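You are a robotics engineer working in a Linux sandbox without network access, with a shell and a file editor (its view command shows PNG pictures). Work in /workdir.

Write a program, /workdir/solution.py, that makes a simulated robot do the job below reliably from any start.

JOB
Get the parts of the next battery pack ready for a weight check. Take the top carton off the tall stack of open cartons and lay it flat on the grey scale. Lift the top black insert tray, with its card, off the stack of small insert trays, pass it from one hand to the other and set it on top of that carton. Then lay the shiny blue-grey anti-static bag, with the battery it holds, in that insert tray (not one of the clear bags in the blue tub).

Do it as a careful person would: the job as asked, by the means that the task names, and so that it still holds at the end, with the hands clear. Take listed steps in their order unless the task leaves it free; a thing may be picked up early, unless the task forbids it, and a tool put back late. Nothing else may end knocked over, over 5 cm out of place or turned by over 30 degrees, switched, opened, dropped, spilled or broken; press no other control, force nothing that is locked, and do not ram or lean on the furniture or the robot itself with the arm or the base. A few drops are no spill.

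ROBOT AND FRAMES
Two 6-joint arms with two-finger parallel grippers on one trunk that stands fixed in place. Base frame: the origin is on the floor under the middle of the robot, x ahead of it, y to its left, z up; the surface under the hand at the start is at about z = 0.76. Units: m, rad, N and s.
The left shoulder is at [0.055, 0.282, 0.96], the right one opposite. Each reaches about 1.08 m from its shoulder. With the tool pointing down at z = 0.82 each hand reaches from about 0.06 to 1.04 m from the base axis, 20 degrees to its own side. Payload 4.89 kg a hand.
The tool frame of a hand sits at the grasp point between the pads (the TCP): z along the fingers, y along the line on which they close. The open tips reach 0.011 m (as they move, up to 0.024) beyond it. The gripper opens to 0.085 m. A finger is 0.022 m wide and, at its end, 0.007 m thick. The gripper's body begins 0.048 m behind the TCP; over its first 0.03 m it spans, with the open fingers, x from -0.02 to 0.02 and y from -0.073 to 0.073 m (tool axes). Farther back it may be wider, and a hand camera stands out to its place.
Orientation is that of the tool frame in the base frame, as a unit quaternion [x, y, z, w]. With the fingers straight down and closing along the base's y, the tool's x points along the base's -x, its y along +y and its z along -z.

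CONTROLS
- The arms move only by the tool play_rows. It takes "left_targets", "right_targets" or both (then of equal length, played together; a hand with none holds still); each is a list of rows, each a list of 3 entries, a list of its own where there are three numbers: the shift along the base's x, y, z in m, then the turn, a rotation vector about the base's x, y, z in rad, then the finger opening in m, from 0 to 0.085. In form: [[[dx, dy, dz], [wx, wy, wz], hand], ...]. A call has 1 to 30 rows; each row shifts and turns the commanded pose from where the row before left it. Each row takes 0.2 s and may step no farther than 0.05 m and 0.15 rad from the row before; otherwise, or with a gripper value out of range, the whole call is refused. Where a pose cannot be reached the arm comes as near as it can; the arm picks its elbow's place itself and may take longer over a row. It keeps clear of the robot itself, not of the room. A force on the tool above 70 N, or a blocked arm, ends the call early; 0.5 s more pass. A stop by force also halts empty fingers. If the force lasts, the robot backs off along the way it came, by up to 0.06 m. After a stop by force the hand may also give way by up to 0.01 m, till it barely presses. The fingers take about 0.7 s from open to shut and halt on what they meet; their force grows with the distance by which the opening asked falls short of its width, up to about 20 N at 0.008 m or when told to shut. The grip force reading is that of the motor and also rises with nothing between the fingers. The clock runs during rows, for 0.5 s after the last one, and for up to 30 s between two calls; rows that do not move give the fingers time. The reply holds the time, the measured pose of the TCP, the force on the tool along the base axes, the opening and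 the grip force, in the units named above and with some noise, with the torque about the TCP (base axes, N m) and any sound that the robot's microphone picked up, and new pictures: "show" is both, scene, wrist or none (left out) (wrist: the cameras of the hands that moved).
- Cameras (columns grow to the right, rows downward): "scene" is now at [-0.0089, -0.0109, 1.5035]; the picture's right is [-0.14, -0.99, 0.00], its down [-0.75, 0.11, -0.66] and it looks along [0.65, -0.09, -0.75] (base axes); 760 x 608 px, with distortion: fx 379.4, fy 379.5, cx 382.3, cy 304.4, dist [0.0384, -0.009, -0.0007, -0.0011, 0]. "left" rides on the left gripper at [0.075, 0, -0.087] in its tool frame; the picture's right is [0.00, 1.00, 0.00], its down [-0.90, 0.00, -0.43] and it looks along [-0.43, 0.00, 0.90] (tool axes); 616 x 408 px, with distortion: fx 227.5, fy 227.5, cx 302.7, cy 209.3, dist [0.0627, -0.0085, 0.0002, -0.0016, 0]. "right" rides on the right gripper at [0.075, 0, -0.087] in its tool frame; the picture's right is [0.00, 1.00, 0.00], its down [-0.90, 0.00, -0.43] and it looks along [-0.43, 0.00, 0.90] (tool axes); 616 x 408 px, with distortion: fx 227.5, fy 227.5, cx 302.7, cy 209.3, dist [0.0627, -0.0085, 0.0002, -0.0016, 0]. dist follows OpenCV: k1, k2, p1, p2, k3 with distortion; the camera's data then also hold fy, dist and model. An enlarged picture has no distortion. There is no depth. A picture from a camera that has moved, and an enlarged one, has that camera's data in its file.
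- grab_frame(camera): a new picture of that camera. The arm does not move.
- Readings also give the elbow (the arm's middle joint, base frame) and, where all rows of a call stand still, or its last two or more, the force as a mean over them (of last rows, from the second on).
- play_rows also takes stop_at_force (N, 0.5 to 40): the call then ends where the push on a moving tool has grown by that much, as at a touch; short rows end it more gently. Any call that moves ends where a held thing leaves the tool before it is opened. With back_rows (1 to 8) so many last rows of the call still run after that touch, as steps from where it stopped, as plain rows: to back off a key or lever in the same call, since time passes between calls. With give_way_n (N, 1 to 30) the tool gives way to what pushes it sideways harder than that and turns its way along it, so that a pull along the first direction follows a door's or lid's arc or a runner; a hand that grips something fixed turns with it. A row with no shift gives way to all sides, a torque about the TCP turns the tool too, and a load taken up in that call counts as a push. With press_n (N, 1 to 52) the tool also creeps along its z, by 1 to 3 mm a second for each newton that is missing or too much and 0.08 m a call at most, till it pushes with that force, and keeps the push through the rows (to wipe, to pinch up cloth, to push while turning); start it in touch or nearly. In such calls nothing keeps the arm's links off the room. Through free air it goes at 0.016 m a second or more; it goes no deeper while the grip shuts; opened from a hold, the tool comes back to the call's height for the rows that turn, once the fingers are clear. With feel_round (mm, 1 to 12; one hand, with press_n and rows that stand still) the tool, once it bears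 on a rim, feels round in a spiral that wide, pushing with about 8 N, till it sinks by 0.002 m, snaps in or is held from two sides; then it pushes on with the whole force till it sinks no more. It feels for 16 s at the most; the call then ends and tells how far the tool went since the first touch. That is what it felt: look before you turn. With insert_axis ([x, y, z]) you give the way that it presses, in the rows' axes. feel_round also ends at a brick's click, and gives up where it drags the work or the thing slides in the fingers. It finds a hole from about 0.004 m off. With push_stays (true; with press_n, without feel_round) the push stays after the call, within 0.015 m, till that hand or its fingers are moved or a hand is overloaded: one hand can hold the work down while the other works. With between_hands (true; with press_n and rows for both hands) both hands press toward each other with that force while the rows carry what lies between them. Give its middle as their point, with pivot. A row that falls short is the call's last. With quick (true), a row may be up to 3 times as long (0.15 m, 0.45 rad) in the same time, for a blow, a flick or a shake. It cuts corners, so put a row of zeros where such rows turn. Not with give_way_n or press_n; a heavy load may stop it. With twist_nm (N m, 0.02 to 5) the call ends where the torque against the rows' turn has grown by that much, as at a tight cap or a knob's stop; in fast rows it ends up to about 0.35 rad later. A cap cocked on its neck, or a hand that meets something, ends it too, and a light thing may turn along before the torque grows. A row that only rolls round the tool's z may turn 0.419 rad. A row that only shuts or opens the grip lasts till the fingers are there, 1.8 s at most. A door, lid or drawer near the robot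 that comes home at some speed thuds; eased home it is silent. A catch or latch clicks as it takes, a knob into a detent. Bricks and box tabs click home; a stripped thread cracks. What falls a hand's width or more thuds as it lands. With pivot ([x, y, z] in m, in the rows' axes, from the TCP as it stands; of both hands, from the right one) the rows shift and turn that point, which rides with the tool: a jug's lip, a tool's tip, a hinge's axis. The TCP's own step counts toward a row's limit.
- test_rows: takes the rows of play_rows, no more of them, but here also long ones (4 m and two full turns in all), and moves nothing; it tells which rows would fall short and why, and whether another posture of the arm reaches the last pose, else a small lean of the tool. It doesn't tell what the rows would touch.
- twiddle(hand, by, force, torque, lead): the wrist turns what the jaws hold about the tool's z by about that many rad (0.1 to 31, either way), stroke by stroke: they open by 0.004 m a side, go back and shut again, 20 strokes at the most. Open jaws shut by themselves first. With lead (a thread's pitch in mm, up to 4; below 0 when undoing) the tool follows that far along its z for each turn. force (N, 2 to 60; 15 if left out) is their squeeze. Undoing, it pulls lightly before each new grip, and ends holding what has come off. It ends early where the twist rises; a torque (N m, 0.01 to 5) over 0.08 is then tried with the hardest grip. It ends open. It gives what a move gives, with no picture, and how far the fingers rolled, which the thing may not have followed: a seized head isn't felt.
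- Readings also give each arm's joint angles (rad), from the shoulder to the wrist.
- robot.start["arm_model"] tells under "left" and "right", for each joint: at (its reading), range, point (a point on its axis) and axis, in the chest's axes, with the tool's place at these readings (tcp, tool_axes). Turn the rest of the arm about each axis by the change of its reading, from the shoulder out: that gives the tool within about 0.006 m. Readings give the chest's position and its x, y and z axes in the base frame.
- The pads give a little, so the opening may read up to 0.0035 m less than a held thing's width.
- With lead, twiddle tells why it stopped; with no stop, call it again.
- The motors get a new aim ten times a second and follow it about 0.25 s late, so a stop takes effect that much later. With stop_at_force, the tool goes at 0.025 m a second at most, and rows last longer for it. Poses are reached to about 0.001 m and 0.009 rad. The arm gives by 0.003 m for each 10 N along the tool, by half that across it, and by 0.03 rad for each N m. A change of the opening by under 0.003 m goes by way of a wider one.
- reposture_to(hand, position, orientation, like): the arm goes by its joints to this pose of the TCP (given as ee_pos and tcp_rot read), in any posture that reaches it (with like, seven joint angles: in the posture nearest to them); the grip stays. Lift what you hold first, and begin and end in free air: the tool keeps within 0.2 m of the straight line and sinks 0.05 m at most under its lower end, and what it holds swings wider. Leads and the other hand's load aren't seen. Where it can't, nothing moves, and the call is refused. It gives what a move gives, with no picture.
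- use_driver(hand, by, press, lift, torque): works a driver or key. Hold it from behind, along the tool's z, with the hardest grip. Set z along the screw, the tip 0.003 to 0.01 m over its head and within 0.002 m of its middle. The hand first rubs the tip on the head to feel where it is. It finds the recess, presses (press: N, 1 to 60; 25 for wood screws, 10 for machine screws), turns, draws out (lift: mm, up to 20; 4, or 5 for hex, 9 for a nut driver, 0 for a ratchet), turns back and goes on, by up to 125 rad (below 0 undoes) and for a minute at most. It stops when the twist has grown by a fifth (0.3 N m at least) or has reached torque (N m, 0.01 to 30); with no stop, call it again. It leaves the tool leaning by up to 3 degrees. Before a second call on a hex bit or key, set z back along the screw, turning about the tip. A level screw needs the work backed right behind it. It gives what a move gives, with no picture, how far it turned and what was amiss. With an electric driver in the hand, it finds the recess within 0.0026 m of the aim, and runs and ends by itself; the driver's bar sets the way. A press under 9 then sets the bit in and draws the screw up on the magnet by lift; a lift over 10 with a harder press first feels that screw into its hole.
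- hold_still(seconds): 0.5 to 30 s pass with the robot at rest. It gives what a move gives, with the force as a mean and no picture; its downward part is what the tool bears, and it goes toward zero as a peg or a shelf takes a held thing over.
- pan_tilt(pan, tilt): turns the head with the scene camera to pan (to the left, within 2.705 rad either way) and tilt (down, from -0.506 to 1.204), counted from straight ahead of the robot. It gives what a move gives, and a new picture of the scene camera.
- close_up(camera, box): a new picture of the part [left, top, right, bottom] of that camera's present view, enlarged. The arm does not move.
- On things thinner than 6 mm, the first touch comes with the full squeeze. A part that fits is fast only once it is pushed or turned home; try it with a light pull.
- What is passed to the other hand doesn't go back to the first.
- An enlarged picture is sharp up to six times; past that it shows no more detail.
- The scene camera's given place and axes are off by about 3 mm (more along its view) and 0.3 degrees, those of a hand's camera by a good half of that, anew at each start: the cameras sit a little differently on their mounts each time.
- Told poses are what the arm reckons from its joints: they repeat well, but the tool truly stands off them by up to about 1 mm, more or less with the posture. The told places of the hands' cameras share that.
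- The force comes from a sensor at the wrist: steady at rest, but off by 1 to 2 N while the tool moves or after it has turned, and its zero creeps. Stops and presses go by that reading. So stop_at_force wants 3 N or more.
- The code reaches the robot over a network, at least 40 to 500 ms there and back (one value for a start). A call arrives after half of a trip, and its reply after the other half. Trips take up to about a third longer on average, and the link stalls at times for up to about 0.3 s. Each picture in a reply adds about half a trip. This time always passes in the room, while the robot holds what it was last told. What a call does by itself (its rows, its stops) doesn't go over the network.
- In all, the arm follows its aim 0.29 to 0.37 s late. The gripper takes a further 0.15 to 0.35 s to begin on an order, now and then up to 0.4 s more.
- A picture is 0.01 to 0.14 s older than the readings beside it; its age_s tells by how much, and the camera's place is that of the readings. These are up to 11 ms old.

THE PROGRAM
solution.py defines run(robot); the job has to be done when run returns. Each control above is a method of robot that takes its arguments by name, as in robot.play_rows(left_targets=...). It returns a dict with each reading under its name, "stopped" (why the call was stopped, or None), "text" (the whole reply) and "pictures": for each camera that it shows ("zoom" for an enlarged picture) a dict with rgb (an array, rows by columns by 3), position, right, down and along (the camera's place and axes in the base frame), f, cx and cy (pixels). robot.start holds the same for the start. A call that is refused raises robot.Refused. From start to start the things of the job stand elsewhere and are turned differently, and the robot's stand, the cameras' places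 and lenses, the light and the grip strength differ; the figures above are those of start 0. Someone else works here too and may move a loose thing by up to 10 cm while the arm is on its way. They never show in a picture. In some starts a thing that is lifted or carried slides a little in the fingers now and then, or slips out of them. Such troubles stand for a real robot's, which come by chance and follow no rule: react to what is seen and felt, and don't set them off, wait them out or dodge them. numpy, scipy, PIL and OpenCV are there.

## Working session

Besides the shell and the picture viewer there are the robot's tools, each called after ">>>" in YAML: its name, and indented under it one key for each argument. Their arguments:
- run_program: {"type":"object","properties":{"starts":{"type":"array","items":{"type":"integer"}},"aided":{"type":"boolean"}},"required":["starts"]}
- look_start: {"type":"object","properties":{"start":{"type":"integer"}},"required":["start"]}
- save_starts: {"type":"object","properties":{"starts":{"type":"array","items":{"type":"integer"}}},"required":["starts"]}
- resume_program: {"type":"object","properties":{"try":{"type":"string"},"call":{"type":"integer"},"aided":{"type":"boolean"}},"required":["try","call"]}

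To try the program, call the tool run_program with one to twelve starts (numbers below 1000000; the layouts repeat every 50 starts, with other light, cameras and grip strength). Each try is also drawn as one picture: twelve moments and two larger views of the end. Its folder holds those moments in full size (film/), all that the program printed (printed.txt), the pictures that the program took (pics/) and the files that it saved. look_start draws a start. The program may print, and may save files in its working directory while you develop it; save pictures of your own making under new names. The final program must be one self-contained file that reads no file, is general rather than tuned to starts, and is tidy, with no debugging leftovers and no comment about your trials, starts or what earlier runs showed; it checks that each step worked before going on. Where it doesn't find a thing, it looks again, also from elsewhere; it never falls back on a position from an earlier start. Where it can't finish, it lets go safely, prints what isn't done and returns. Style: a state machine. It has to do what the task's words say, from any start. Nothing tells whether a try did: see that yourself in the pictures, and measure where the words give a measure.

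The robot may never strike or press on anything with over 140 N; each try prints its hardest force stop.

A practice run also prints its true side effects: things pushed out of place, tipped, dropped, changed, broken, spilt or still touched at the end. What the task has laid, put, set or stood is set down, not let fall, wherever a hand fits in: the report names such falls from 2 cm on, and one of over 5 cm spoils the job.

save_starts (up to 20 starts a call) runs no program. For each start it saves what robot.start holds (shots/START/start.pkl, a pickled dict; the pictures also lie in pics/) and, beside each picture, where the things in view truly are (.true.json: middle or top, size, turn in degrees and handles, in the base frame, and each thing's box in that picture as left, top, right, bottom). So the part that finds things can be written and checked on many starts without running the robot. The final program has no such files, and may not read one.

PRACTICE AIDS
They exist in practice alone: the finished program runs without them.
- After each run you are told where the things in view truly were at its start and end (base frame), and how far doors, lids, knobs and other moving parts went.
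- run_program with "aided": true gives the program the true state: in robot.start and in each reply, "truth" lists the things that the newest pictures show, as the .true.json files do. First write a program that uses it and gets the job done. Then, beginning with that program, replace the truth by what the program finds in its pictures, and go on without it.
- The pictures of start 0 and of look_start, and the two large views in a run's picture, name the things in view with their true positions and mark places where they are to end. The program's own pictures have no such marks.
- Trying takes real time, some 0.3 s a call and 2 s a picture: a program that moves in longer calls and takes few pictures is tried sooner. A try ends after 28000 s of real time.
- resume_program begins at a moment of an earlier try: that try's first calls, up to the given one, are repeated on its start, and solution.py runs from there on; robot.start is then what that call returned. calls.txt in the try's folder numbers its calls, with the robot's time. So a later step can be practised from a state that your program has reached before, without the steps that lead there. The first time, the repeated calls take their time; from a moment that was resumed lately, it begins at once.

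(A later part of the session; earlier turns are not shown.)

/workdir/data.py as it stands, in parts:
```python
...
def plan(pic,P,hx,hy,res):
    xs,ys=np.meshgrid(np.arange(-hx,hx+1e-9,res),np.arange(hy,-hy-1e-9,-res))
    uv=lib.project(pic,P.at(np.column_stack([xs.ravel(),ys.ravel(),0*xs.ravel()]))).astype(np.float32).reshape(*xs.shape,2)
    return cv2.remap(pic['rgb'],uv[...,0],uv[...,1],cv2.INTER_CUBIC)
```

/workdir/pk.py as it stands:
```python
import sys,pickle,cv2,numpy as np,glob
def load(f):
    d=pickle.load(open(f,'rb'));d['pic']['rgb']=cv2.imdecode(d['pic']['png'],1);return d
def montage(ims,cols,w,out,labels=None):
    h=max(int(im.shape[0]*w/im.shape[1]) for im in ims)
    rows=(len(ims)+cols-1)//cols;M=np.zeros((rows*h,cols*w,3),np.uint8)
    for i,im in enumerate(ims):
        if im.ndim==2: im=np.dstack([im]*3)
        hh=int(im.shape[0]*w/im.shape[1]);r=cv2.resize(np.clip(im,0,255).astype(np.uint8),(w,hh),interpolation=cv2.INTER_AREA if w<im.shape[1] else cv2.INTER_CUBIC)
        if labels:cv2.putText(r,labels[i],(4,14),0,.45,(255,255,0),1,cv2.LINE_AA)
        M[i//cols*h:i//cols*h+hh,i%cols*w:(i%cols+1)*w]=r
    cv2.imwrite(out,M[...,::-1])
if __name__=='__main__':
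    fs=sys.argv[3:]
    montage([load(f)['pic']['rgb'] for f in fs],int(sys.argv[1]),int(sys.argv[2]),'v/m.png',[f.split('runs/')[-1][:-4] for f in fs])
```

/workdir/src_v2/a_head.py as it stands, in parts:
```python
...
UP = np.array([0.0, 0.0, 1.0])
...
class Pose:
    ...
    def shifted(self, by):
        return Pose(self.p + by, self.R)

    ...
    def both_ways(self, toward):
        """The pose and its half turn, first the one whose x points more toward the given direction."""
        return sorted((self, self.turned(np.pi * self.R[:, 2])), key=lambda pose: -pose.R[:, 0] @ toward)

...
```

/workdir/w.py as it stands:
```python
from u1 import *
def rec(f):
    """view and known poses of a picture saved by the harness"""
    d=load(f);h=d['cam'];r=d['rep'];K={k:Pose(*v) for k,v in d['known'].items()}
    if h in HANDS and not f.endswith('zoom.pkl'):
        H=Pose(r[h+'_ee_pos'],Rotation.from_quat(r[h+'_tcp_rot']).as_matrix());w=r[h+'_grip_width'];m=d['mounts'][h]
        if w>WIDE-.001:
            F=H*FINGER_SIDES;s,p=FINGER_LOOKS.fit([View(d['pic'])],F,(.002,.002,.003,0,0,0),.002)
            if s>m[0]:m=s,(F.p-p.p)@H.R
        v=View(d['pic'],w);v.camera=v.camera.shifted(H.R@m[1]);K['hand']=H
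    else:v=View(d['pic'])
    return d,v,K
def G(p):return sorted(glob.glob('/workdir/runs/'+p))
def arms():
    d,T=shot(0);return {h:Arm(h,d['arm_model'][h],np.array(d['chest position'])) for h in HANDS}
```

>>> run_program:
  starts: [62,63,64,65,17,18,19,23,24,25,27,78]

```text
start 62: the program ran to its end; ended at 267 s after 135 calls; force stops 0; side effects: none; picture: runs/030_start62/film.png
truly, at the start (base frame, m): battery carton middle [0.76, 0.302, 0.954], turned -90.0 degrees; check scale middle [0.328, -0.307, 0.769], turned -39.0 degrees; insert tray middle [0.877, -0.107, 0.807], turned -94.0 degrees; front filled anti-static bag middle [0.716, 0.031, 0.764]; insert top [0.877, -0.105, 0.803], turned -94.0 degrees; battery carton middle [0.79, 0.325, 0.934], turned -88.0 degrees; battery carton middle [0.785, 0.309, 0.913], turned -90.0 degrees; battery carton middle [0.788, 0.32, 0.893], turned -97.0 degrees; battery carton middle [0.792, 0.324, 0.872], turned -101.0 degrees; tuck tongue middle [0.884, 0.302, 0.95], turned to 75.4 degrees (shut -20.0, open 90.0); battery carton middle [0.788, 0.33, 0.852], turned -105.0 degrees; dust flap middle [0.893, 0.258, 0.914], turned to 74.2 degrees (shut 0.0, open 150.0); battery carton middle [0.814, 0.337, 0.831], turned -106.0 degrees; tuck tongue middle [0.914, 0.329, 0.928], turned to 78.8 degrees (shut -20.0, open 90.0); dust flap middle [0.89, 0.255, 0.894], turned to 90.6 degrees (shut 0.0, open 150.0); tuck tongue middle [0.908, 0.309, 0.91], turned to 74.7 degrees (shut -20.0, open 90.0)
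truly, at the end (base frame, m): battery carton middle [0.332, -0.31, 0.788], turned -109.0 degrees; check scale middle [0.328, -0.307, 0.769], turned -39.0 degrees; insert tray middle [0.328, -0.31, 0.805], turned 161.0 degrees; front filled anti-static bag middle [0.323, -0.309, 0.807]; insert top [0.33, -0.31, 0.801], turned 161.0 degrees
truly, parts that move: tuck tongue turns from -20 (shut) to 90 (open) degrees: 75.4 at the start, 75.4 to 75.4 on the way, 75.4 at the end; dust flap turns from 0 (shut) to 150 (open) degrees: 74.2 at the start, 74.2 to 74.2 on the way, 74.2 at the end; tuck tongue turns from -20 (shut) to 90 (open) degrees: 78.8 at the start, 78.8 to 78.8 on the way, 78.8 at the end; dust flap turns from 0 (shut) to 150 (open) degrees: 90.6 at the start, 90.6 to 90.6 on the way, 90.6 at the end; tuck tongue turns from -20 (shut) to 90 (open) degrees: 74.7 at the start, 74.7 to 74.7 on the way, 74.7 at the end; dust flap turns from 0 (shut) to 150 (open) degrees: 89.3 at the start, 89.3 to 89.3 on the way, 89.3 at the end; carton lid turns from 0 (shut) to 175 (open) degrees: 81.9 at the start, 81.9 to 82.5 on the way, 82.5 at the end; dust flap turns from 0 (shut) to 150 (open) degrees: 77.2 at the start, 77.2 to 77.2 on the way, 77.2 at the end
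Setback in take_bag: the right hand got no proper hold of the bag
The job is done.

start 63: the program ran to its end; ended at 234 s after 118 calls; force stops 0; side effects: none; picture: runs/030_start63/film.png
truly, at the start (base frame, m): battery carton middle [0.76, 0.302, 0.954], turned -90.0 degrees; check scale middle [0.58, -0.235, 0.769], turned 177.0 degrees; insert tray middle [0.877, -0.107, 0.807], turned -94.0 degrees; front filled anti-static bag middle [0.716, 0.031, 0.764]; insert top [0.877, -0.105, 0.803], turned -94.0 degrees; check scale tare button middle [0.532, -0.17, 0.779], slid to -0.0 (shut 0.0, open 0.002)
truly, at the end (base frame, m): battery carton middle [0.576, -0.254, 0.788], turned -97.0 degrees; check scale middle [0.58, -0.235, 0.769], turned 176.0 degrees; insert tray middle [0.579, -0.254, 0.805], turned -8.0 degrees; front filled anti-static bag middle [0.569, -0.254, 0.806]; insert top [0.577, -0.254, 0.801], turned -8.0 degrees
truly, parts that move: check scale tare button slides from 0 (shut) to 2 (open) mm: -0 at the start, -0 to -0 on the way, -0 at the end; dust flap turns from 0 (shut) to 150 (open) degrees: 89.3 at the start, 89.3 to 89.3 on the way, 89.3 at the end; carton lid turns from 0 (shut) to 175 (open) degrees: 81.9 at the start, 81.9 to 82.3 on the way, 82.3 at the end; dust flap turns from 0 (shut) to 150 (open) degrees: 77.2 at the start, 77.2 to 77.2 on the way, 77.2 at the end; tuck tongue turns from -20 (shut) to 90 (open) degrees: 75.4 at the start, 75.4 to 75.4 on the way, 75.4 at the end; dust flap turns from 0 (shut) to 150 (open) degrees: 77 at the start, 77 to 77 on the way, 77 at the end; dust flap turns from 0 (shut) to 150 (open) degrees: 89.3 at the start, 89.3 to 89.3 on the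 way, 89.3 at the end; dust flap turns from 0 (shut) to 150 (open) degrees: 89.3 at the start, 89.3 to 89.3 on the way, 89.3 at the end
The job is done.

start 64: the program ran to its end; ended at 501 s after 247 calls; force stops 0; side effects: bagged battery was pushed out of place; picture: runs/030_start64/film.png
truly, at the start (base frame, m): battery carton middle [0.81, 0.252, 0.954], turned -90.0 degrees; check scale middle [0.571, -0.236, 0.769], turned 49.0 degrees; insert tray middle [0.927, -0.157, 0.807], turned -94.0 degrees; front filled anti-static bag middle [0.766, -0.019, 0.764]; insert top [0.927, -0.155, 0.803], turned -94.0 degrees; check scale tare button middle [0.652, -0.237, 0.779], slid to -0.0 (shut 0.0, open 0.002); battery carton middle [0.84, 0.275, 0.934], turned -88.0 degrees; battery carton middle [0.835, 0.259, 0.913], turned -90.0 degrees
truly, at the end (base frame, m): battery carton middle [0.549, -0.244, 0.788], turned -139.0 degrees; check scale middle [0.571, -0.236, 0.769], turned 49.0 degrees; insert tray middle [0.554, -0.25, 0.805], turned -48.0 degrees; front filled anti-static bag middle [0.553, -0.255, 0.807]; insert top [0.553, -0.248, 0.801], turned -48.0 degrees
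truly, parts that move: check scale tare button slides from 0 (shut) to 2 (open) mm: -0 at the start, -0 to -0 on the way, -0 at the end; dust flap turns from 0 (shut) to 150 (open) degrees: 89.3 at the start, 89.3 to 89.3 on the way, 89.3 at the end; carton lid turns from 0 (shut) to 175 (open) degrees: 81.9 at the start, 81.9 to 81.9 on the way, 81.9 at the end; tuck tongue turns from -20 (shut) to 90 (open) degrees: 75.4 at the start, 75.4 to 75.4 on the way, 75.4 at the end; dust flap turns from 0 (shut) to 150 (open) degrees: 77 at the start, 77 to 77 on the way, 77 at the end; carton lid turns from 0 (shut) to 175 (open) degrees: 80.4 at the start, 80.4 to 80.4 on the way, 80.4 at the end; carton lid turns from 0 (shut) to 175 (open) degrees: 81.9 at the start, 81.9 to 82.1 on the way, 82.1 at the end; dust flap turns from 0 (shut) to 150 (open) degrees: 89.3 at the start, 89.3 to 89.3 on the way, 89.3 at the end
Setback in check_bag: the bag hangs over the tray's rim
Setback in take_bag: the bag has been moved
Setback in take_bag: the bag has been moved
Setback in take_bag: the bag has been moved
Setback in take_bag: the bag has been moved
Setback in take_bag: the bag has been moved
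Not done: lay the anti-static bag in the insert tray.

start 65: the program ran to its end; ended at 257 s after 118 calls; force stops 0; side effects: none; picture: runs/030_start65/film.png
truly, at the start (base frame, m): battery carton middle [0.76, 0.252, 0.954], turned -90.0 degrees; check scale middle [0.399, -0.086, 0.769], turned -170.0 degrees; insert tray middle [0.877, -0.157, 0.807], turned -94.0 degrees; front filled anti-static bag middle [0.716, -0.019, 0.764]; insert top [0.877, -0.155, 0.803], turned -94.0 degrees; battery carton middle [0.79, 0.275, 0.934], turned -88.0 degrees; battery carton middle [0.785, 0.259, 0.913], turned -90.0 degrees; battery carton middle [0.788, 0.27, 0.893], turned -97.0 degrees; adhesive strip middle [0.741, -0.192, 0.762], its own corners [[0.714, -0.176, 0.762], [0.712, -0.206, 0.762], [0.768, -0.208, 0.762], [0.769, -0.178, 0.762]], 100% lying open; insert tray middle [0.753, -0.165, 0.767], turned -98.0 degrees; warranty card middle [0.756, -0.158, 0.763], its own corners [[0.783, -0.118, 0.763], [0.72, -0.126, 0.763], [0.73, -0.198, 0.763], [0.793, -0.189, 0.763]], 100% lying open; battery carton middle [0.792, 0.274, 0.872], turned -101.0 degrees; battery carton middle [0.787, 0.28, 0.852], turned -105.0 degrees; dust flap middle [0.869, 0.306, 0.955], turned to 89.3 degrees (shut 0.0, open 150.0)
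truly, at the end (base frame, m): battery carton middle [0.404, -0.087, 0.788], turned -62.0 degrees; check scale middle [0.399, -0.086, 0.769], turned -170.0 degrees; insert tray middle [0.404, -0.091, 0.805], turned -151.0 degrees; front filled anti-static bag middle [0.395, -0.095, 0.806]; insert top [0.406, -0.09, 0.801], turned -151.0 degrees
truly, parts that move: dust flap turns from 0 (shut) to 150 (open) degrees: 89.3 at the start, 77.3 to 89.3 on the way, 77.3 at the end; dust flap turns from 0 (shut) to 150 (open) degrees: 89.3 at the start, 89.3 to 89.3 on the way, 89.3 at the end; carton lid turns from 0 (shut) to 175 (open) degrees: 81.9 at the start, 81.9 to 81.9 on the way, 81.9 at the end; tuck tongue turns from -20 (shut) to 90 (open) degrees: 75.4 at the start, 75.4 to 75.4 on the way, 75.4 at the end; dust flap turns from 0 (shut) to 150 (open) degrees: 77 at the start, 77 to 77 on the way, 77 at the end; carton lid turns from 0 (shut) to 175 (open) degrees: 80.4 at the start, 80.4 to 80.4 on the way, 80.4 at the end; carton lid turns from 0 (shut) to 175 (open) degrees: 81.9 at the start, 81.9 to 82.4 on the way, 82.4 at the end; check scale tare button slides from 0 (shut) to 2 (open) mm: -0 at the start, -0 to -0 on the way, -0 at the end
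The job is done.

start 17: the program ran to its end; ended at 236 s after 115 calls; force stops 0; side effects: none; picture: runs/030_start17/film.png
truly, at the start (base frame, m): battery carton middle [0.76, 0.252, 0.954], turned -90.0 degrees; check scale middle [0.366, -0.178, 0.769], turned 103.0 degrees; insert tray middle [0.877, -0.157, 0.807], turned -94.0 degrees; front filled anti-static bag middle [0.716, -0.019, 0.764]; insert top [0.877, -0.155, 0.803], turned -94.0 degrees; check scale tare button middle [0.415, -0.114, 0.779], slid to -0.0 (shut 0.0, open 0.002); battery carton middle [0.79, 0.275, 0.934], turned -88.0 degrees; battery carton middle [0.785, 0.259, 0.913], turned -90.0 degrees; battery carton middle [0.788, 0.27, 0.893], turned -97.0 degrees; battery carton middle [0.792, 0.274, 0.872], turned -101.0 degrees; adhesive strip middle [0.741, -0.192, 0.762], its own corners [[0.714, -0.176, 0.762], [0.712, -0.206, 0.762], [0.768, -0.208, 0.762], [0.769, -0.178, 0.762]], 100% lying open; insert tray middle [0.753, -0.165, 0.767], turned -98.0 degrees; warranty card middle [0.756, -0.158, 0.763], its own corners [[0.783, -0.118, 0.763], [0.72, -0.126, 0.763], [0.73, -0.198, 0.763], [0.793, -0.189, 0.763]], 100% lying open; battery carton middle [0.787, 0.28, 0.852], turned -105.0 degrees; tuck tongue middle [0.884, 0.252, 0.95], turned to 75.4 degrees (shut -20.0, open 90.0); phone battery middle [0.762, -0.439, 0.821], turned 142.0 degrees
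truly, at the end (base frame, m): battery carton middle [0.371, -0.181, 0.788], turned -113.0 degrees; check scale middle [0.366, -0.178, 0.769], turned 103.0 degrees; insert tray middle [0.375, -0.184, 0.805], turned -24.0 degrees; front filled anti-static bag middle [0.363, -0.178, 0.807]; insert top [0.373, -0.183, 0.801], turned -24.0 degrees
truly, parts that move: check scale tare button slides from 0 (shut) to 2 (open) mm: -0 at the start, -0 to -0 on the way, -0 at the end; tuck tongue turns from -20 (shut) to 90 (open) degrees: 75.4 at the start, 75.4 to 75.4 on the way, 75.4 at the end; dust flap turns from 0 (shut) to 150 (open) degrees: 89.3 at the start, 89.3 to 89.3 on the way, 89.3 at the end; carton lid turns from 0 (shut) to 175 (open) degrees: 81.9 at the start, 81.9 to 81.9 on the way, 81.9 at the end; dust flap turns from 0 (shut) to 150 (open) degrees: 77 at the start, 77 to 77 on the way, 77 at the end; carton lid turns from 0 (shut) to 175 (open) degrees: 80.4 at the start, 80.4 to 80.4 on the way, 80.4 at the end; carton lid turns from 0 (shut) to 175 (open) degrees: 81.9 at the start, 81.9 to 82.1 on the way, 82.1 at the end; dust flap turns from 0 (shut) to 150 (open) degrees: 89.3 at the start, 89.3 to 89.3 on the way, 89.3 at the end
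The job is done.

start 18: the program ran to its end; ended at 276 s after 130 calls; force stops 0; side effects: none; picture: runs/030_start18/film.png
truly, at the start (base frame, m): battery carton middle [0.76, 0.252, 0.954], turned -90.0 degrees; check scale middle [0.359, -0.425, 0.769], turned 76.0 degrees; insert tray middle [0.877, -0.157, 0.807], turned -94.0 degrees; front filled anti-static bag middle [0.716, -0.019, 0.764]; insert top [0.877, -0.155, 0.803], turned -94.0 degrees; battery carton middle [0.79, 0.275, 0.934], turned -88.0 degrees; battery carton middle [0.785, 0.259, 0.913], turned -90.0 degrees; battery carton middle [0.788, 0.27, 0.893], turned -97.0 degrees; phone battery middle [0.762, -0.439, 0.821], turned 142.0 degrees; phone battery middle [0.79, -0.42, 0.825], turned -134.0 degrees; phone battery middle [0.763, -0.44, 0.816], turned 145.0 degrees; battery carton middle [0.792, 0.274, 0.872], turned -101.0 degrees; short battery middle [0.799, -0.404, 0.821], turned -126.0 degrees; phone battery middle [0.763, -0.441, 0.812], turned 146.0 degrees; phone battery middle [0.76, -0.443, 0.807], turned 150.0 degrees; short battery middle [0.801, -0.405, 0.816], turned -126.0 degrees
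truly, at the end (base frame, m): battery carton middle [0.358, -0.427, 0.788], turned -142.0 degrees; check scale middle [0.359, -0.425, 0.769], turned 76.0 degrees; insert tray middle [0.359, -0.427, 0.805], turned -52.0 degrees; front filled anti-static bag middle [0.348, -0.424, 0.81]; insert top [0.358, -0.425, 0.801], turned -52.0 degrees
truly, parts that move: check scale tare button slides from 0 (shut) to 2 (open) mm: -0 at the start, -0 to -0 on the way, -0 at the end; dust flap turns from 0 (shut) to 150 (open) degrees: 89.3 at the start, 89.3 to 89.3 on the way, 89.3 at the end; carton lid turns from 0 (shut) to 175 (open) degrees: 81.9 at the start, 81.9 to 81.9 on the way, 81.9 at the end; tuck tongue turns from -20 (shut) to 90 (open) degrees: 75.4 at the start, 75.4 to 75.4 on the way, 75.4 at the end; dust flap turns from 0 (shut) to 150 (open) degrees: 77 at the start, 77 to 77 on the way, 77 at the end; carton lid turns from 0 (shut) to 175 (open) degrees: 84.3 at the start, 84.3 to 84.3 on the way, 84.3 at the end; carton lid turns from 0 (shut) to 175 (open) degrees: 81.9 at the start, 81.9 to 82.1 on the way, 82.1 at the end; dust flap turns from 0 (shut) to 150 (open) degrees: 89.3 at the start, 77.3 to 89.3 on the way, 77.3 at the end
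Setback in take_bag: the right hand got no proper hold of the bag
The job is done.

start 19: the program ran to its end; ended at 229 s after 118 calls; force stops 0; side effects: none; picture: runs/030_start19/film.png
truly, at the start (base frame, m): battery carton middle [0.76, 0.252, 0.954], turned -90.0 degrees; check scale middle [0.446, -0.144, 0.769], turned -167.0 degrees; insert tray middle [0.877, -0.157, 0.807], turned -94.0 degrees; front filled anti-static bag middle [0.716, -0.019, 0.764]; insert top [0.877, -0.155, 0.803], turned -94.0 degrees; battery carton middle [0.79, 0.275, 0.934], turned -88.0 degrees; battery carton middle [0.785, 0.259, 0.913], turned -90.0 degrees; battery carton middle [0.788, 0.27, 0.893], turned -97.0 degrees; battery carton middle [0.792, 0.274, 0.872], turned -101.0 degrees; tuck tongue middle [0.884, 0.252, 0.95], turned to 75.4 degrees (shut -20.0, open 90.0); battery carton middle [0.787, 0.28, 0.852], turned -105.0 degrees; tuck tongue middle [0.914, 0.279, 0.928], turned to 78.8 degrees (shut -20.0, open 90.0); battery carton middle [0.814, 0.287, 0.831], turned -106.0 degrees; battery carton middle [0.811, 0.289, 0.811], turned -105.0 degrees; battery carton middle [0.8, 0.284, 0.791], turned -104.0 degrees; dust flap middle [0.879, 0.202, 0.853], turned to 79.0 degrees (shut 0.0, open 150.0)
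truly, at the end (base frame, m): battery carton middle [0.45, -0.145, 0.788], turned -59.0 degrees; check scale middle [0.446, -0.144, 0.769], turned -167.0 degrees; insert tray middle [0.452, -0.146, 0.805], turned -149.0 degrees; front filled anti-static bag middle [0.443, -0.153, 0.806]; insert top [0.454, -0.145, 0.801], turned -149.0 degrees
truly, parts that move: tuck tongue turns from -20 (shut) to 90 (open) degrees: 75.4 at the start, 75.4 to 75.4 on the way, 75.4 at the end; tuck tongue turns from -20 (shut) to 90 (open) degrees: 78.8 at the start, 78.8 to 78.8 on the way, 78.8 at the end; dust flap turns from 0 (shut) to 150 (open) degrees: 79 at the start, 77.3 to 89.3 on the way, 77.3 at the end; check scale tare button slides from 0 (shut) to 2 (open) mm: -0 at the start, -0 to -0 on the way, -0 at the end; dust flap turns from 0 (shut) to 150 (open) degrees: 89.3 at the start, 89.3 to 89.3 on the way, 89.3 at the end; carton lid turns from 0 (shut) to 175 (open) degrees: 81.9 at the start, 81.9 to 81.9 on the way, 81.9 at the end; tuck tongue turns from -20 (shut) to 90 (open) degrees: 75.4 at the start, 75.4 to 75.4 on the way, 75.4 at the end; dust flap turns from 0 (shut) to 150 (open) degrees: 77 at the start, 77 to 77 on the way, 77 at the end
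The job is done.

start 23: the program ran to its end; ended at 257 s after 133 calls; force stops 0; side effects: none; picture: runs/030_start23/film.png
truly, at the start (base frame, m): battery carton middle [0.76, 0.302, 0.954], turned -90.0 degrees; check scale middle [0.577, -0.25, 0.769], turned -167.0 degrees; insert tray middle [0.877, -0.107, 0.807], turned -94.0 degrees; front filled anti-static bag middle [0.716, 0.031, 0.764]; insert top [0.877, -0.105, 0.803], turned -94.0 degrees; battery carton middle [0.79, 0.325, 0.934], turned -88.0 degrees; battery carton middle [0.785, 0.309, 0.913], turned -90.0 degrees; battery carton middle [0.788, 0.32, 0.893], turned -97.0 degrees; battery carton middle [0.792, 0.324, 0.872], turned -101.0 degrees; battery carton middle [0.788, 0.33, 0.852], turned -105.0 degrees; tuck tongue middle [0.884, 0.302, 0.95], turned to 75.4 degrees (shut -20.0, open 90.0); check scale tare button middle [0.512, -0.201, 0.779], slid to -0.0 (shut 0.0, open 0.002); battery carton middle [0.814, 0.337, 0.831], turned -106.0 degrees; battery carton middle [0.811, 0.339, 0.811], turned -105.0 degrees; tuck tongue middle [0.914, 0.329, 0.928], turned to 78.8 degrees (shut -20.0, open 90.0); battery carton middle [0.8, 0.334, 0.791], turned -104.0 degrees
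truly, at the end (base frame, m): battery carton middle [0.575, -0.277, 0.788], turned -86.0 degrees; check scale middle [0.577, -0.25, 0.769], turned -167.0 degrees; insert tray middle [0.573, -0.279, 0.805], turned -176.0 degrees; front filled anti-static bag middle [0.565, -0.281, 0.807]; insert top [0.575, -0.279, 0.801], turned -176.0 degrees
truly, parts that move: tuck tongue turns from -20 (shut) to 90 (open) degrees: 75.4 at the start, 75.4 to 75.4 on the way, 75.4 at the end; check scale tare button slides from 0 (shut) to 2 (open) mm: -0 at the start, -0 to -0 on the way, -0 at the end; tuck tongue turns from -20 (shut) to 90 (open) degrees: 78.8 at the start, 78.8 to 78.8 on the way, 78.8 at the end; dust flap turns from 0 (shut) to 150 (open) degrees: 89.3 at the start, 89.3 to 89.3 on the way, 89.3 at the end; carton lid turns from 0 (shut) to 175 (open) degrees: 81.9 at the start, 81.9 to 82.2 on the way, 82.2 at the end; dust flap turns from 0 (shut) to 150 (open) degrees: 77.2 at the start, 77.2 to 77.2 on the way, 77.2 at the end; tuck tongue turns from -20 (shut) to 90 (open) degrees: 75.4 at the start, 75.4 to 75.4 on the way, 75.4 at the end; dust flap turns from 0 (shut) to 150 (open) degrees: 77 at the start, 77 to 77 on the way, 77 at the end
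Setback in take_bag: the right hand got no proper hold of the bag
The job is done.

start 24: the program ran to its end; ended at 241 s after 130 calls; force stops 0; side effects: none; picture: runs/030_start24/film.png
truly, at the start (base frame, m): battery carton middle [0.76, 0.302, 0.954], turned -90.0 degrees; check scale middle [0.424, -0.145, 0.769], turned 60.0 degrees; insert tray middle [0.877, -0.107, 0.807], turned -94.0 degrees; front filled anti-static bag middle [0.716, 0.031, 0.764]; insert top [0.877, -0.105, 0.803], turned -94.0 degrees; battery carton middle [0.79, 0.325, 0.934], turned -88.0 degrees; battery carton middle [0.785, 0.309, 0.913], turned -90.0 degrees; battery carton middle [0.788, 0.32, 0.893], turned -97.0 degrees; battery carton middle [0.792, 0.324, 0.872], turned -101.0 degrees; battery carton middle [0.788, 0.33, 0.852], turned -105.0 degrees; tuck tongue middle [0.884, 0.302, 0.95], turned to 75.4 degrees (shut -20.0, open 90.0); battery carton middle [0.814, 0.337, 0.831], turned -106.0 degrees; tuck tongue middle [0.914, 0.329, 0.928], turned to 78.8 degrees (shut -20.0, open 90.0); battery carton middle [0.811, 0.339, 0.811], turned -105.0 degrees; battery carton middle [0.8, 0.334, 0.791], turned -104.0 degrees; check scale tare button middle [0.504, -0.132, 0.779], slid to -0.0 (shut 0.0, open 0.002)
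truly, at the end (base frame, m): battery carton middle [0.425, -0.143, 0.788], turned -154.0 degrees; check scale middle [0.424, -0.145, 0.769], turned 60.0 degrees; insert tray middle [0.425, -0.146, 0.805], turned -65.0 degrees; front filled anti-static bag middle [0.416, -0.137, 0.807]; insert top [0.424, -0.144, 0.801], turned -65.0 degrees
truly, parts that move: tuck tongue turns from -20 (shut) to 90 (open) degrees: 75.4 at the start, 75.4 to 75.4 on the way, 75.4 at the end; tuck tongue turns from -20 (shut) to 90 (open) degrees: 78.8 at the start, 78.8 to 78.8 on the way, 78.8 at the end; check scale tare button slides from 0 (shut) to 2 (open) mm: -0 at the start, -0 to -0 on the way, -0 at the end; dust flap turns from 0 (shut) to 150 (open) degrees: 89.3 at the start, 89.3 to 89.3 on the way, 89.3 at the end; carton lid turns from 0 (shut) to 175 (open) degrees: 81.9 at the start, 81.9 to 82 on the way, 82 at the end; dust flap turns from 0 (shut) to 150 (open) degrees: 77.2 at the start, 77.2 to 77.2 on the way, 77.2 at the end; tuck tongue turns from -20 (shut) to 90 (open) degrees: 75.4 at the start, 75.4 to 75.4 on the way, 75.4 at the end; dust flap turns from 0 (shut) to 150 (open) degrees: 77 at the start, 77 to 77 on the way, 77 at the end
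Setback in take_bag: the right hand got no proper hold of the bag
The job is done.

start 25: the program ran to its end; ended at 241 s after 118 calls; force stops 0; side effects: none; picture: runs/030_start25/film.png
truly, at the start (base frame, m): battery carton middle [0.76, 0.202, 0.954], turned -90.0 degrees; check scale middle [0.464, -0.22, 0.769], turned 139.0 degrees; insert tray middle [0.877, -0.207, 0.807], turned -94.0 degrees; front filled anti-static bag middle [0.716, -0.069, 0.764]; insert top [0.877, -0.205, 0.803], turned -94.0 degrees; check scale tare button middle [0.466, -0.139, 0.779], slid to -0.0 (shut 0.0, open 0.002); battery carton middle [0.79, 0.225, 0.934], turned -88.0 degrees; battery carton middle [0.785, 0.209, 0.913], turned -90.0 degrees
truly, at the end (base frame, m): battery carton middle [0.462, -0.219, 0.788], turned -90.0 degrees; check scale middle [0.464, -0.22, 0.769], turned 139.0 degrees; insert tray middle [0.46, -0.22, 0.805], turned 179.0 degrees; front filled anti-static bag middle [0.453, -0.223, 0.807]; insert top [0.462, -0.22, 0.801], turned 179.0 degrees
truly, parts that move: check scale tare button slides from 0 (shut) to 2 (open) mm: -0 at the start, -0 to -0 on the way, -0 at the end; dust flap turns from 0 (shut) to 150 (open) degrees: 89.3 at the start, 89.3 to 89.3 on the way, 89.3 at the end; carton lid turns from 0 (shut) to 175 (open) degrees: 81.9 at the start, 81.9 to 81.9 on the way, 81.9 at the end; tuck tongue turns from -20 (shut) to 90 (open) degrees: 75.4 at the start, 75.4 to 75.4 on the way, 75.4 at the end; dust flap turns from 0 (shut) to 150 (open) degrees: 77 at the start, 77 to 77 on the way, 77 at the end; carton lid turns from 0 (shut) to 175 (open) degrees: 80.4 at the start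, 80.4 to 80.4 on the way, 80.4 at the end; carton lid turns from 0 (shut) to 175 (open) degrees: 81.9 at the start, 81.9 to 82.1 on the way, 82.1 at the end; dust flap turns from 0 (shut) to 150 (open) degrees: 89.3 at the start, 89.3 to 89.3 on the way, 89.3 at the end
The job is done.

start 27: the program ran to its end; ended at 220 s after 119 calls; force stops 0; side effects: none; picture: runs/030_start27/film.png
truly, at the start (base frame, m): battery carton middle [0.76, 0.302, 0.954], turned -90.0 degrees; check scale middle [0.483, -0.132, 0.769], turned -15.0 degrees; insert tray middle [0.877, -0.107, 0.807], turned -94.0 degrees; front filled anti-static bag middle [0.716, 0.031, 0.764]; insert top [0.877, -0.105, 0.803], turned -94.0 degrees; check scale tare button middle [0.517, -0.206, 0.779], slid to -0.0 (shut 0.0, open 0.002); battery carton middle [0.79, 0.325, 0.934], turned -88.0 degrees; battery carton middle [0.785, 0.309, 0.913], turned -90.0 degrees; battery carton middle [0.788, 0.321, 0.893], turned -97.0 degrees; battery carton middle [0.792, 0.325, 0.872], turned -101.0 degrees
truly, at the end (base frame, m): battery carton middle [0.487, -0.135, 0.788], turned -85.0 degrees; check scale middle [0.483, -0.132, 0.769], turned -15.0 degrees; insert tray middle [0.483, -0.136, 0.805], turned -176.0 degrees; front filled anti-static bag middle [0.475, -0.144, 0.809]; insert top [0.485, -0.136, 0.801], turned -176.0 degrees
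truly, parts that move: check scale tare button slides from 0 (shut) to 2 (open) mm: -0 at the start, -0 to -0 on the way, -0 at the end; dust flap turns from 0 (shut) to 150 (open) degrees: 89.3 at the start, 89.3 to 89.3 on the way, 89.3 at the end; carton lid turns from 0 (shut) to 175 (open) degrees: 81.9 at the start, 81.9 to 82.4 on the way, 82.4 at the end; dust flap turns from 0 (shut) to 150 (open) degrees: 77.2 at the start, 77.2 to 77.2 on the way, 77.2 at the end; tuck tongue turns from -20 (shut) to 90 (open) degrees: 75.4 at the start, 75.4 to 75.4 on the way, 75.4 at the end; dust flap turns from 0 (shut) to 150 (open) degrees: 77 at the start, 77 to 77 on the way, 77 at the end; dust flap turns from 0 (shut) to 150 (open) degrees: 89.3 at the start, 89.3 to 89.3 on the way, 89.3 at the end; dust flap turns from 0 (shut) to 150 (open) degrees: 89.3 at the start, 89.3 to 89.3 on the way, 89.3 at the end
The job is done.

start 78: the program ran to its end; ended at 256 s after 134 calls; force stops 0; side effects: none; picture: runs/030_start78/film.png
truly, at the start (base frame, m): battery carton middle [0.76, 0.252, 0.954], turned -90.0 degrees; check scale middle [0.512, -0.237, 0.769], turned -21.0 degrees; insert tray middle [0.877, -0.157, 0.807], turned -94.0 degrees; front filled anti-static bag middle [0.716, -0.019, 0.764]; insert top [0.877, -0.155, 0.803], turned -94.0 degrees; check scale tare button middle [0.538, -0.314, 0.779], slid to -0.0 (shut 0.0, open 0.002)
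truly, at the end (base frame, m): battery carton middle [0.518, -0.243, 0.788], turned -89.0 degrees; check scale middle [0.512, -0.237, 0.769], turned -21.0 degrees; insert tray middle [0.511, -0.245, 0.805], turned -180.0 degrees; front filled anti-static bag middle [0.5, -0.241, 0.808]; insert top [0.513, -0.245, 0.801], turned -180.0 degrees
truly, parts that move: check scale tare button slides from 0 (shut) to 2 (open) mm: -0 at the start, -0 to -0 on the way, -0 at the end; dust flap turns from 0 (shut) to 150 (open) degrees: 89.3 at the start, 89.3 to 89.3 on the way, 89.3 at the end; carton lid turns from 0 (shut) to 175 (open) degrees: 81.9 at the start, 81.9 to 81.9 on the way, 81.9 at the end; tuck tongue turns from -20 (shut) to 90 (open) degrees: 75.4 at the start, 75.4 to 75.4 on the way, 75.4 at the end; dust flap turns from 0 (shut) to 150 (open) degrees: 77 at the start, 77 to 77 on the way, 77 at the end; carton lid turns from 0 (shut) to 175 (open) degrees: 80.4 at the start, 80.4 to 80.4 on the way, 80.4 at the end; carton lid turns from 0 (shut) to 175 (open) degrees: 81.9 at the start, 81.9 to 82.6 on the way, 82.6 at the end; dust flap turns from 0 (shut) to 150 (open) degrees: 89.3 at the start, 89.3 to 89.3 on the way, 89.3 at the end
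Setback in take_bag: the right hand got no proper hold of the bag
The job is done.
```

```bash
cd /workdir; for d in runs/030_*; do echo $(basename $d); sed -n '/== take_bag/,/== lay_bag/p' $d/log.txt | grep -A5 STOP | grep -E '^[0-9]' | sed 's/^[0-9]* [0-9.]* r .*, \([0-9.]*\)\] F/\1/; s/STOP.*/|/' | head -8 | tr '\n' ' '; echo; done; sed -n '/== find_bag/,$p' runs/030_start64/log.txt | grep -v -E 'FINGER|pic ' | cut -c1-90 | head -64; python3 pk.py 3 410 $(ls runs/030_start64/*bag_right.pkl | head -9)
```

```text
030_start17
0.7852 [0.1, 0.0, 0.6] w 0.0384 | 0.7864 [1.3, -0.8, 3.2] w 0.0032  0.7864 [1.8, -0.9, 2.7] w 0.0032  0.7957 [-0.3, -0.1, -0.4] w 0.0016  0.8938 [-0.1, 0.3, -0.9] w 0.0016  
030_start18
0.7848 [0.5, 0.3, 0.3] w 0.0384 | 0.7851 [0.0, 0.4, 0.2] w 0.0  0.7856 [0.0, -0.3, 0.4] w 0.0156  0.7829 [0.4, -0.1, 1.4] w 0.0439 | 0.7853 [1.6, -0.3, 3.7] w 0.0029  0.7853 [1.6, -0.5, 3.6] w 0.0029  0.7964 [0.1, 0.2, -0.6] w 0.0016  0.8938 [0.0, 0.1, -0.9] w 0.0016  
030_start19
0.784 [0.0, 0.0, 0.8] w 0.0381 | 0.7851 [1.0, 0.4, 2.3] w 0.0017  0.7851 [1.3, 0.3, 2.3] w 0.0017  0.7961 [0.1, 0.3, -0.8] w 0.0017  0.8941 [0.6, -0.2, -1.1] w 0.0017  
030_start23
0.785 [0.0, 0.1, 1.0] w 0.038 | 0.7851 [-0.2, -0.1, 0.5] w 0.0  0.7854 [0.0, 0.0, 1.0] w 0.016  0.7844 [-0.5, 0.1, 1.3] w 0.0445 | 0.7854 [0.7, -0.3, 2.0] w 0.0025  0.7854 [0.6, -0.4, 2.0] w 0.0025  0.7959 [-0.4, 0.3, -0.3] w 0.0015  0.8942 [-0.3, -0.4, -0.7] w 0.0015  
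030_start24
0.7839 [0.1, -0.2, 1.3] w 0.038 | 0.7848 [1.4, 0.3, 2.2] w 0.0  0.7851 [0.3, 0.3, 3.5] w 0.0156  0.7826 [-0.4, -0.7, 0.9] w 0.0449 | 0.7849 [1.5, -0.2, 3.6] w 0.002  0.7849 [1.2, -0.4, 3.8] w 0.002  0.7966 [-0.3, -0.4, -0.1] w 0.0016  0.894 [0.0, -0.1, -0.4] w 0.0016  
030_start25
0.7842 [-0.2, -0.4, 1.0] w 0.0381 | 0.7852 [0.6, 0.3, 2.5] w 0.0011  0.7852 [0.5, 0.1, 2.6] w 0.0011  0.7967 [0.2, -0.4, -1.2] w 0.0011  0.8945 [-0.1, -0.4, -1.3] w 0.0011  
030_start27
0.7842 [0.1, -0.1, 1.0] w 0.0379 | 0.7848 [1.4, -0.1, 2.6] w 0.0015  0.7848 [1.1, -0.2, 2.5] w 0.0015  0.7961 [0.1, -0.4, -0.6] w 0.0015  0.8941 [0.3, -0.1, -0.6] w 0.0015  
030_start62
0.7846 [0.2, 0.0, 0.9] w 0.0381 | 0.7845 [-0.2, -0.2, 0.4] w 0.0  0.7848 [0.0, -0.2, 1.0] w 0.016  0.7829 [-0.4, 0.1, 1.0] w 0.044 | 0.7846 [1.7, -0.8, 3.4] w 0.0016  0.7846 [1.3, -0.7, 3.5] w 0.0016  0.7961 [0.1, -0.4, -0.7] w 0.0013  0.8939 [-0.1, -0.1, -0.9] w 0.0013  
030_start63
0.7853 [-0.5, 0.1, 1.3] w 0.0385 | 0.7863 [1.0, 0.4, 3.2] w 0.0016  0.7863 [0.7, 0.1, 3.1] w 0.0016  0.7964 [-0.6, 0.4, -0.5] w 0.0016  0.8942 [-1.0, 0.1, 0.0] w 0.0016  
030_start64
0.7853 [-0.3, -0.3, 1.6] w 0.0377 | 0.7857 [1.1, -0.4, 2.1] w 0.0024  0.7857 [1.1, -0.2, 1.9] w 0.0024  0.7964 [-0.7, 0.0, -0.9] w 0.0015  0.8943 [0.2, 0.1, -1.0] w 0.0015  0.8308 [-1.0, -0.1, 0.3] w 0.0 | 0.8304 [-1.4, 0.0, 6.6] w 0.0  0.8307 [-0.4, -0.1, 0.8] w 0.0155  
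030_start65
0.7843 [0.0, -0.4, 1.9] w 0.0381 | 0.7854 [0.8, -0.5, 2.9] w 0.0015  0.7854 [0.9, -0.5, 3.0] w 0.0015  0.7958 [-0.5, -0.4, 0.2] w 0.0015  0.8935 [0.3, 0.2, -0.4] w 0.0015  
030_start78
0.7839 [0.3, -0.4, 1.5] w 0.0384 | 0.7851 [0.1, -0.2, 2.8] w 0.0  0.7853 [0.3, 0.6, 3.3] w 0.0157  0.7837 [-0.2, 0.0, 0.6] w 0.044 | 0.7852 [1.1, -1.1, 3.6] w 0.0017  0.7852 [1.0, -0.7, 3.6] w 0.0017  0.7955 [0.1, 0.3, -0.1] w 0.0017  0.8944 [-0.1, -0.1, -0.8] w 0.0017  
== find_bag call 111
112 171.0 l [0.5003, 0.4198, 1.4703] F [0.6, -1.4, 0.1] w 0.0853 
      mouth (0.7209 -0.0221 0.7600 y-175.0 t0.0)
114 177.6 r [0.7837, -0.0133, 0.8612] F [0.9, -2.6, 0.4] w 0.0853 
      mouth (0.7149 -0.0245 0.7600 y-174.9 t0.0)
== take_bag call 116
117 180.8 r [0.7155, -0.0242, 0.8135] F [0.7, -2.4, 0.0] w 0.0853 
      mouth (0.7158 -0.0250 0.7600 y-174.6 t0.0)
120 184.3 r [0.7155, -0.0242, 0.8133] F [0.6, -1.9, 0.2] w 0.0377 
121 190.3 r [0.7155, -0.0239, 0.7853] F [-0.3, -0.3, 1.6] w 0.0377 STOP stopped in row 27 
   ASTRAY right [0.0006 0.0006 0.0088] [ 0.      0.     -0.0015]
123 197.6 r [0.7157, -0.0244, 0.7857] F [1.1, -0.4, 2.1] w 0.0024 
124 199.0 r [0.7157, -0.0244, 0.7857] F [1.1, -0.2, 1.9] w 0.0024 
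125 200.7 r [0.7146, -0.0251, 0.7964] F [-0.7, 0.0, -0.9] w 0.0015 
126 204.7 r [0.7392, -0.0229, 0.8943] F [0.2, 0.1, -1.0] w 0.0015 
== lay_bag call 126
128 206.4 r [0.7392, -0.0239, 0.9083] F [-0.6, 0.6, -0.8] w 0.0015 
129 210.6 r [0.5315, -0.2255, 0.9475] F [-0.1, -1.4, -1.2] w 0.0015 
      find TRAY 0.49 (0.5413 -0.2385 0.8131 y-49.8 t0.0)
      fit TRAY 0.50 (0.5413 -0.2385 0.8131 y-49.8 t0.0)
      fit TRAY 0.48 (0.5445 -0.2424 0.8131 y130.1 t0.0)
      fit TRAY 0.49 (0.5413 -0.2385 0.8131 y-49.8 t0.0)
132 217.3 r [0.5072, -0.1986, 0.8308] F [-0.2, -3.1, 0.3] w 0.0015 
133 219.3 r [0.5072, -0.1986, 0.8308] F [-0.5, -2.4, -0.5] w 0.0405 
134 221.5 r [0.5073, -0.1985, 0.88] F [0.8, -2.2, -1.2] w 0.0405 
== check_bag call 134
135 224.1 r [0.5418, -0.2392, 0.9264] F [0.4, -1.8, -0.6] w 0.0853 
SETBACK Setback the bag hangs over the tray's rim
== recover call 137
139 228.0 r [0.5418, -0.2393, 0.9263] F [1.0, -1.6, -0.8] w 0.0853 
140 230.0 r [0.541, -0.2392, 0.9709] F [-0.2, -2.0, -0.6] w 0.0853 
== find_bag call 140
141 233.6 r [0.5007, -0.4201, 1.4704] F [-1.5, -1.0, -1.0] w 0.0853 
      mouth (0.5029 -0.2008 0.8021 y123.5 t0.0)
143 240.4 r [0.5348, -0.248, 0.8955] F [-1.3, 3.5, 0.9] w 0.0853 
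      mouth None
146 247.4 r [0.5007, -0.4205, 1.4704] F [-1.6, -0.1, -1.6] w 0.0853 
147 253.2 l [0.5343, -0.247, 0.8955] F [-0.4, -0.4, -0.3] w 0.0853 
      mouth None
150 260.4 l [0.4999, 0.4198, 1.4703] F [0.3, -1.7, -0.4] w 0.0853 
      mouth (0.5046 -0.2003 0.8021 y123.1 t0.0)
152 267.5 r [0.5365, -0.2482, 0.8952] F [-2.1, 3.0, -0.2] w 0.0853 
      mouth None
155 274.5 r [0.5002, -0.4204, 1.47] F [-1.6, -0.8, -1.2] w 0.0853 
156 280.3 l [0.5356, -0.247, 0.8955] F [-0.6, -0.2, -0.1] w 0.0853 
      mouth None
159 287.4 l [0.5002, 0.4202, 1.4704] F [0.2, -2.1, -0.5] w 0.0853 
      mouth (0.5017 -0.2011 0.8021 y124.7 t0.0)
161 295.0 r [0.5348, -0.2472, 0.8957] F [-1.3, 3.2, -1.2] w 0.0853 
      mouth None
164 302.2 r [0.5006, -0.4201, 1.4698] F [-2.0, -0.6, -1.4] w 0.0853 
165 308.0 l [0.5342, -0.2464, 0.8954] F [-0.7, -0.4, 0.2] w 0.0853 
      mouth None
168 315.1 l [0.4994, 0.4198, 1.4707] F [-0.1, -1.4, -0.3] w 0.0853 
169 318.2 r [0.4501, -0.2506, 1.1204] F [0.0, -0.9, -0.2] w 0.0853 
      mouth (0.4982 -0.2059 0.8021 y124.0 t0.0)
172 323.0 r [0.53, -0.2531, 0.896] F [0.2, -2.2, 0.4] w 0.0853 
      mouth None
175 328.7 r [0.4998, -0.4196, 1.4708] F [-1.1, -0.7, -0.6] w 0.0853 
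176 334.5 l [0.5301, -0.2533, 0.8955] F [-0.3, -0.2, -0.1] w 0.0853 
      mouth None
179 339.9 l [0.45, 0.1202, 1.1507] F [0.2, -0.9, 1.0] w 0.0853 
      mouth (0.4942 -0.2046 0.8021 y122.9 t0.0)
182 344.5 l [0.4997, 0.42, 1.4708] F [0.7, -1.8, -0.4] w 0.0853 
```

View /workdir/v/m.png

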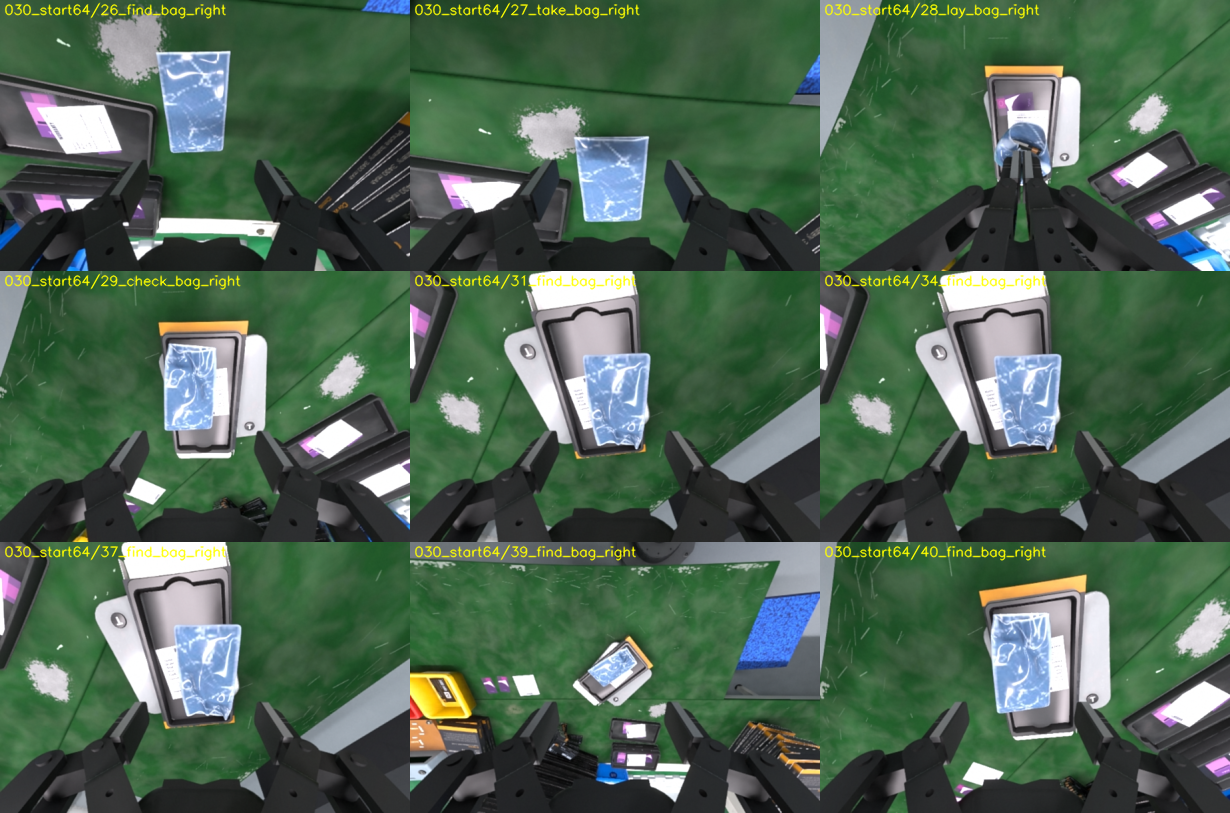

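```bash
cd /workdir && cat > u11.py <<'E'
from w import *
import sys
ims=[];lab=[]
for p in sys.argv[1:]:
  for t in G(p):
    a=sorted(glob.glob(t+'/*lay_bag*.pkl'));b=sorted(glob.glob(t+'/*check_bag*.pkl'))
    if not a or not b:continue
    im=load(a[0])['pic']['rgb'][150:310,235:375]
    d,v,K=rec(b[0]);tr=K['tray'].both_ways(K['hand'].R[:,0])[0]
    pl=np.rot90(plan(d['pic'],tr.shifted(-.007*UP),.1,.058,.001));pl=cv2.resize(np.ascontiguousarray(pl),(93,160),interpolation=cv2.INTER_AREA)
    ims.append(np.hstack([im,pl]));lab.append(t[14:].replace('start',''))
montage(ims,5,270,'v/m.png',lab)
E
python3 u11.py '030*' '021*' '022*'
```

```text
(no output)
```

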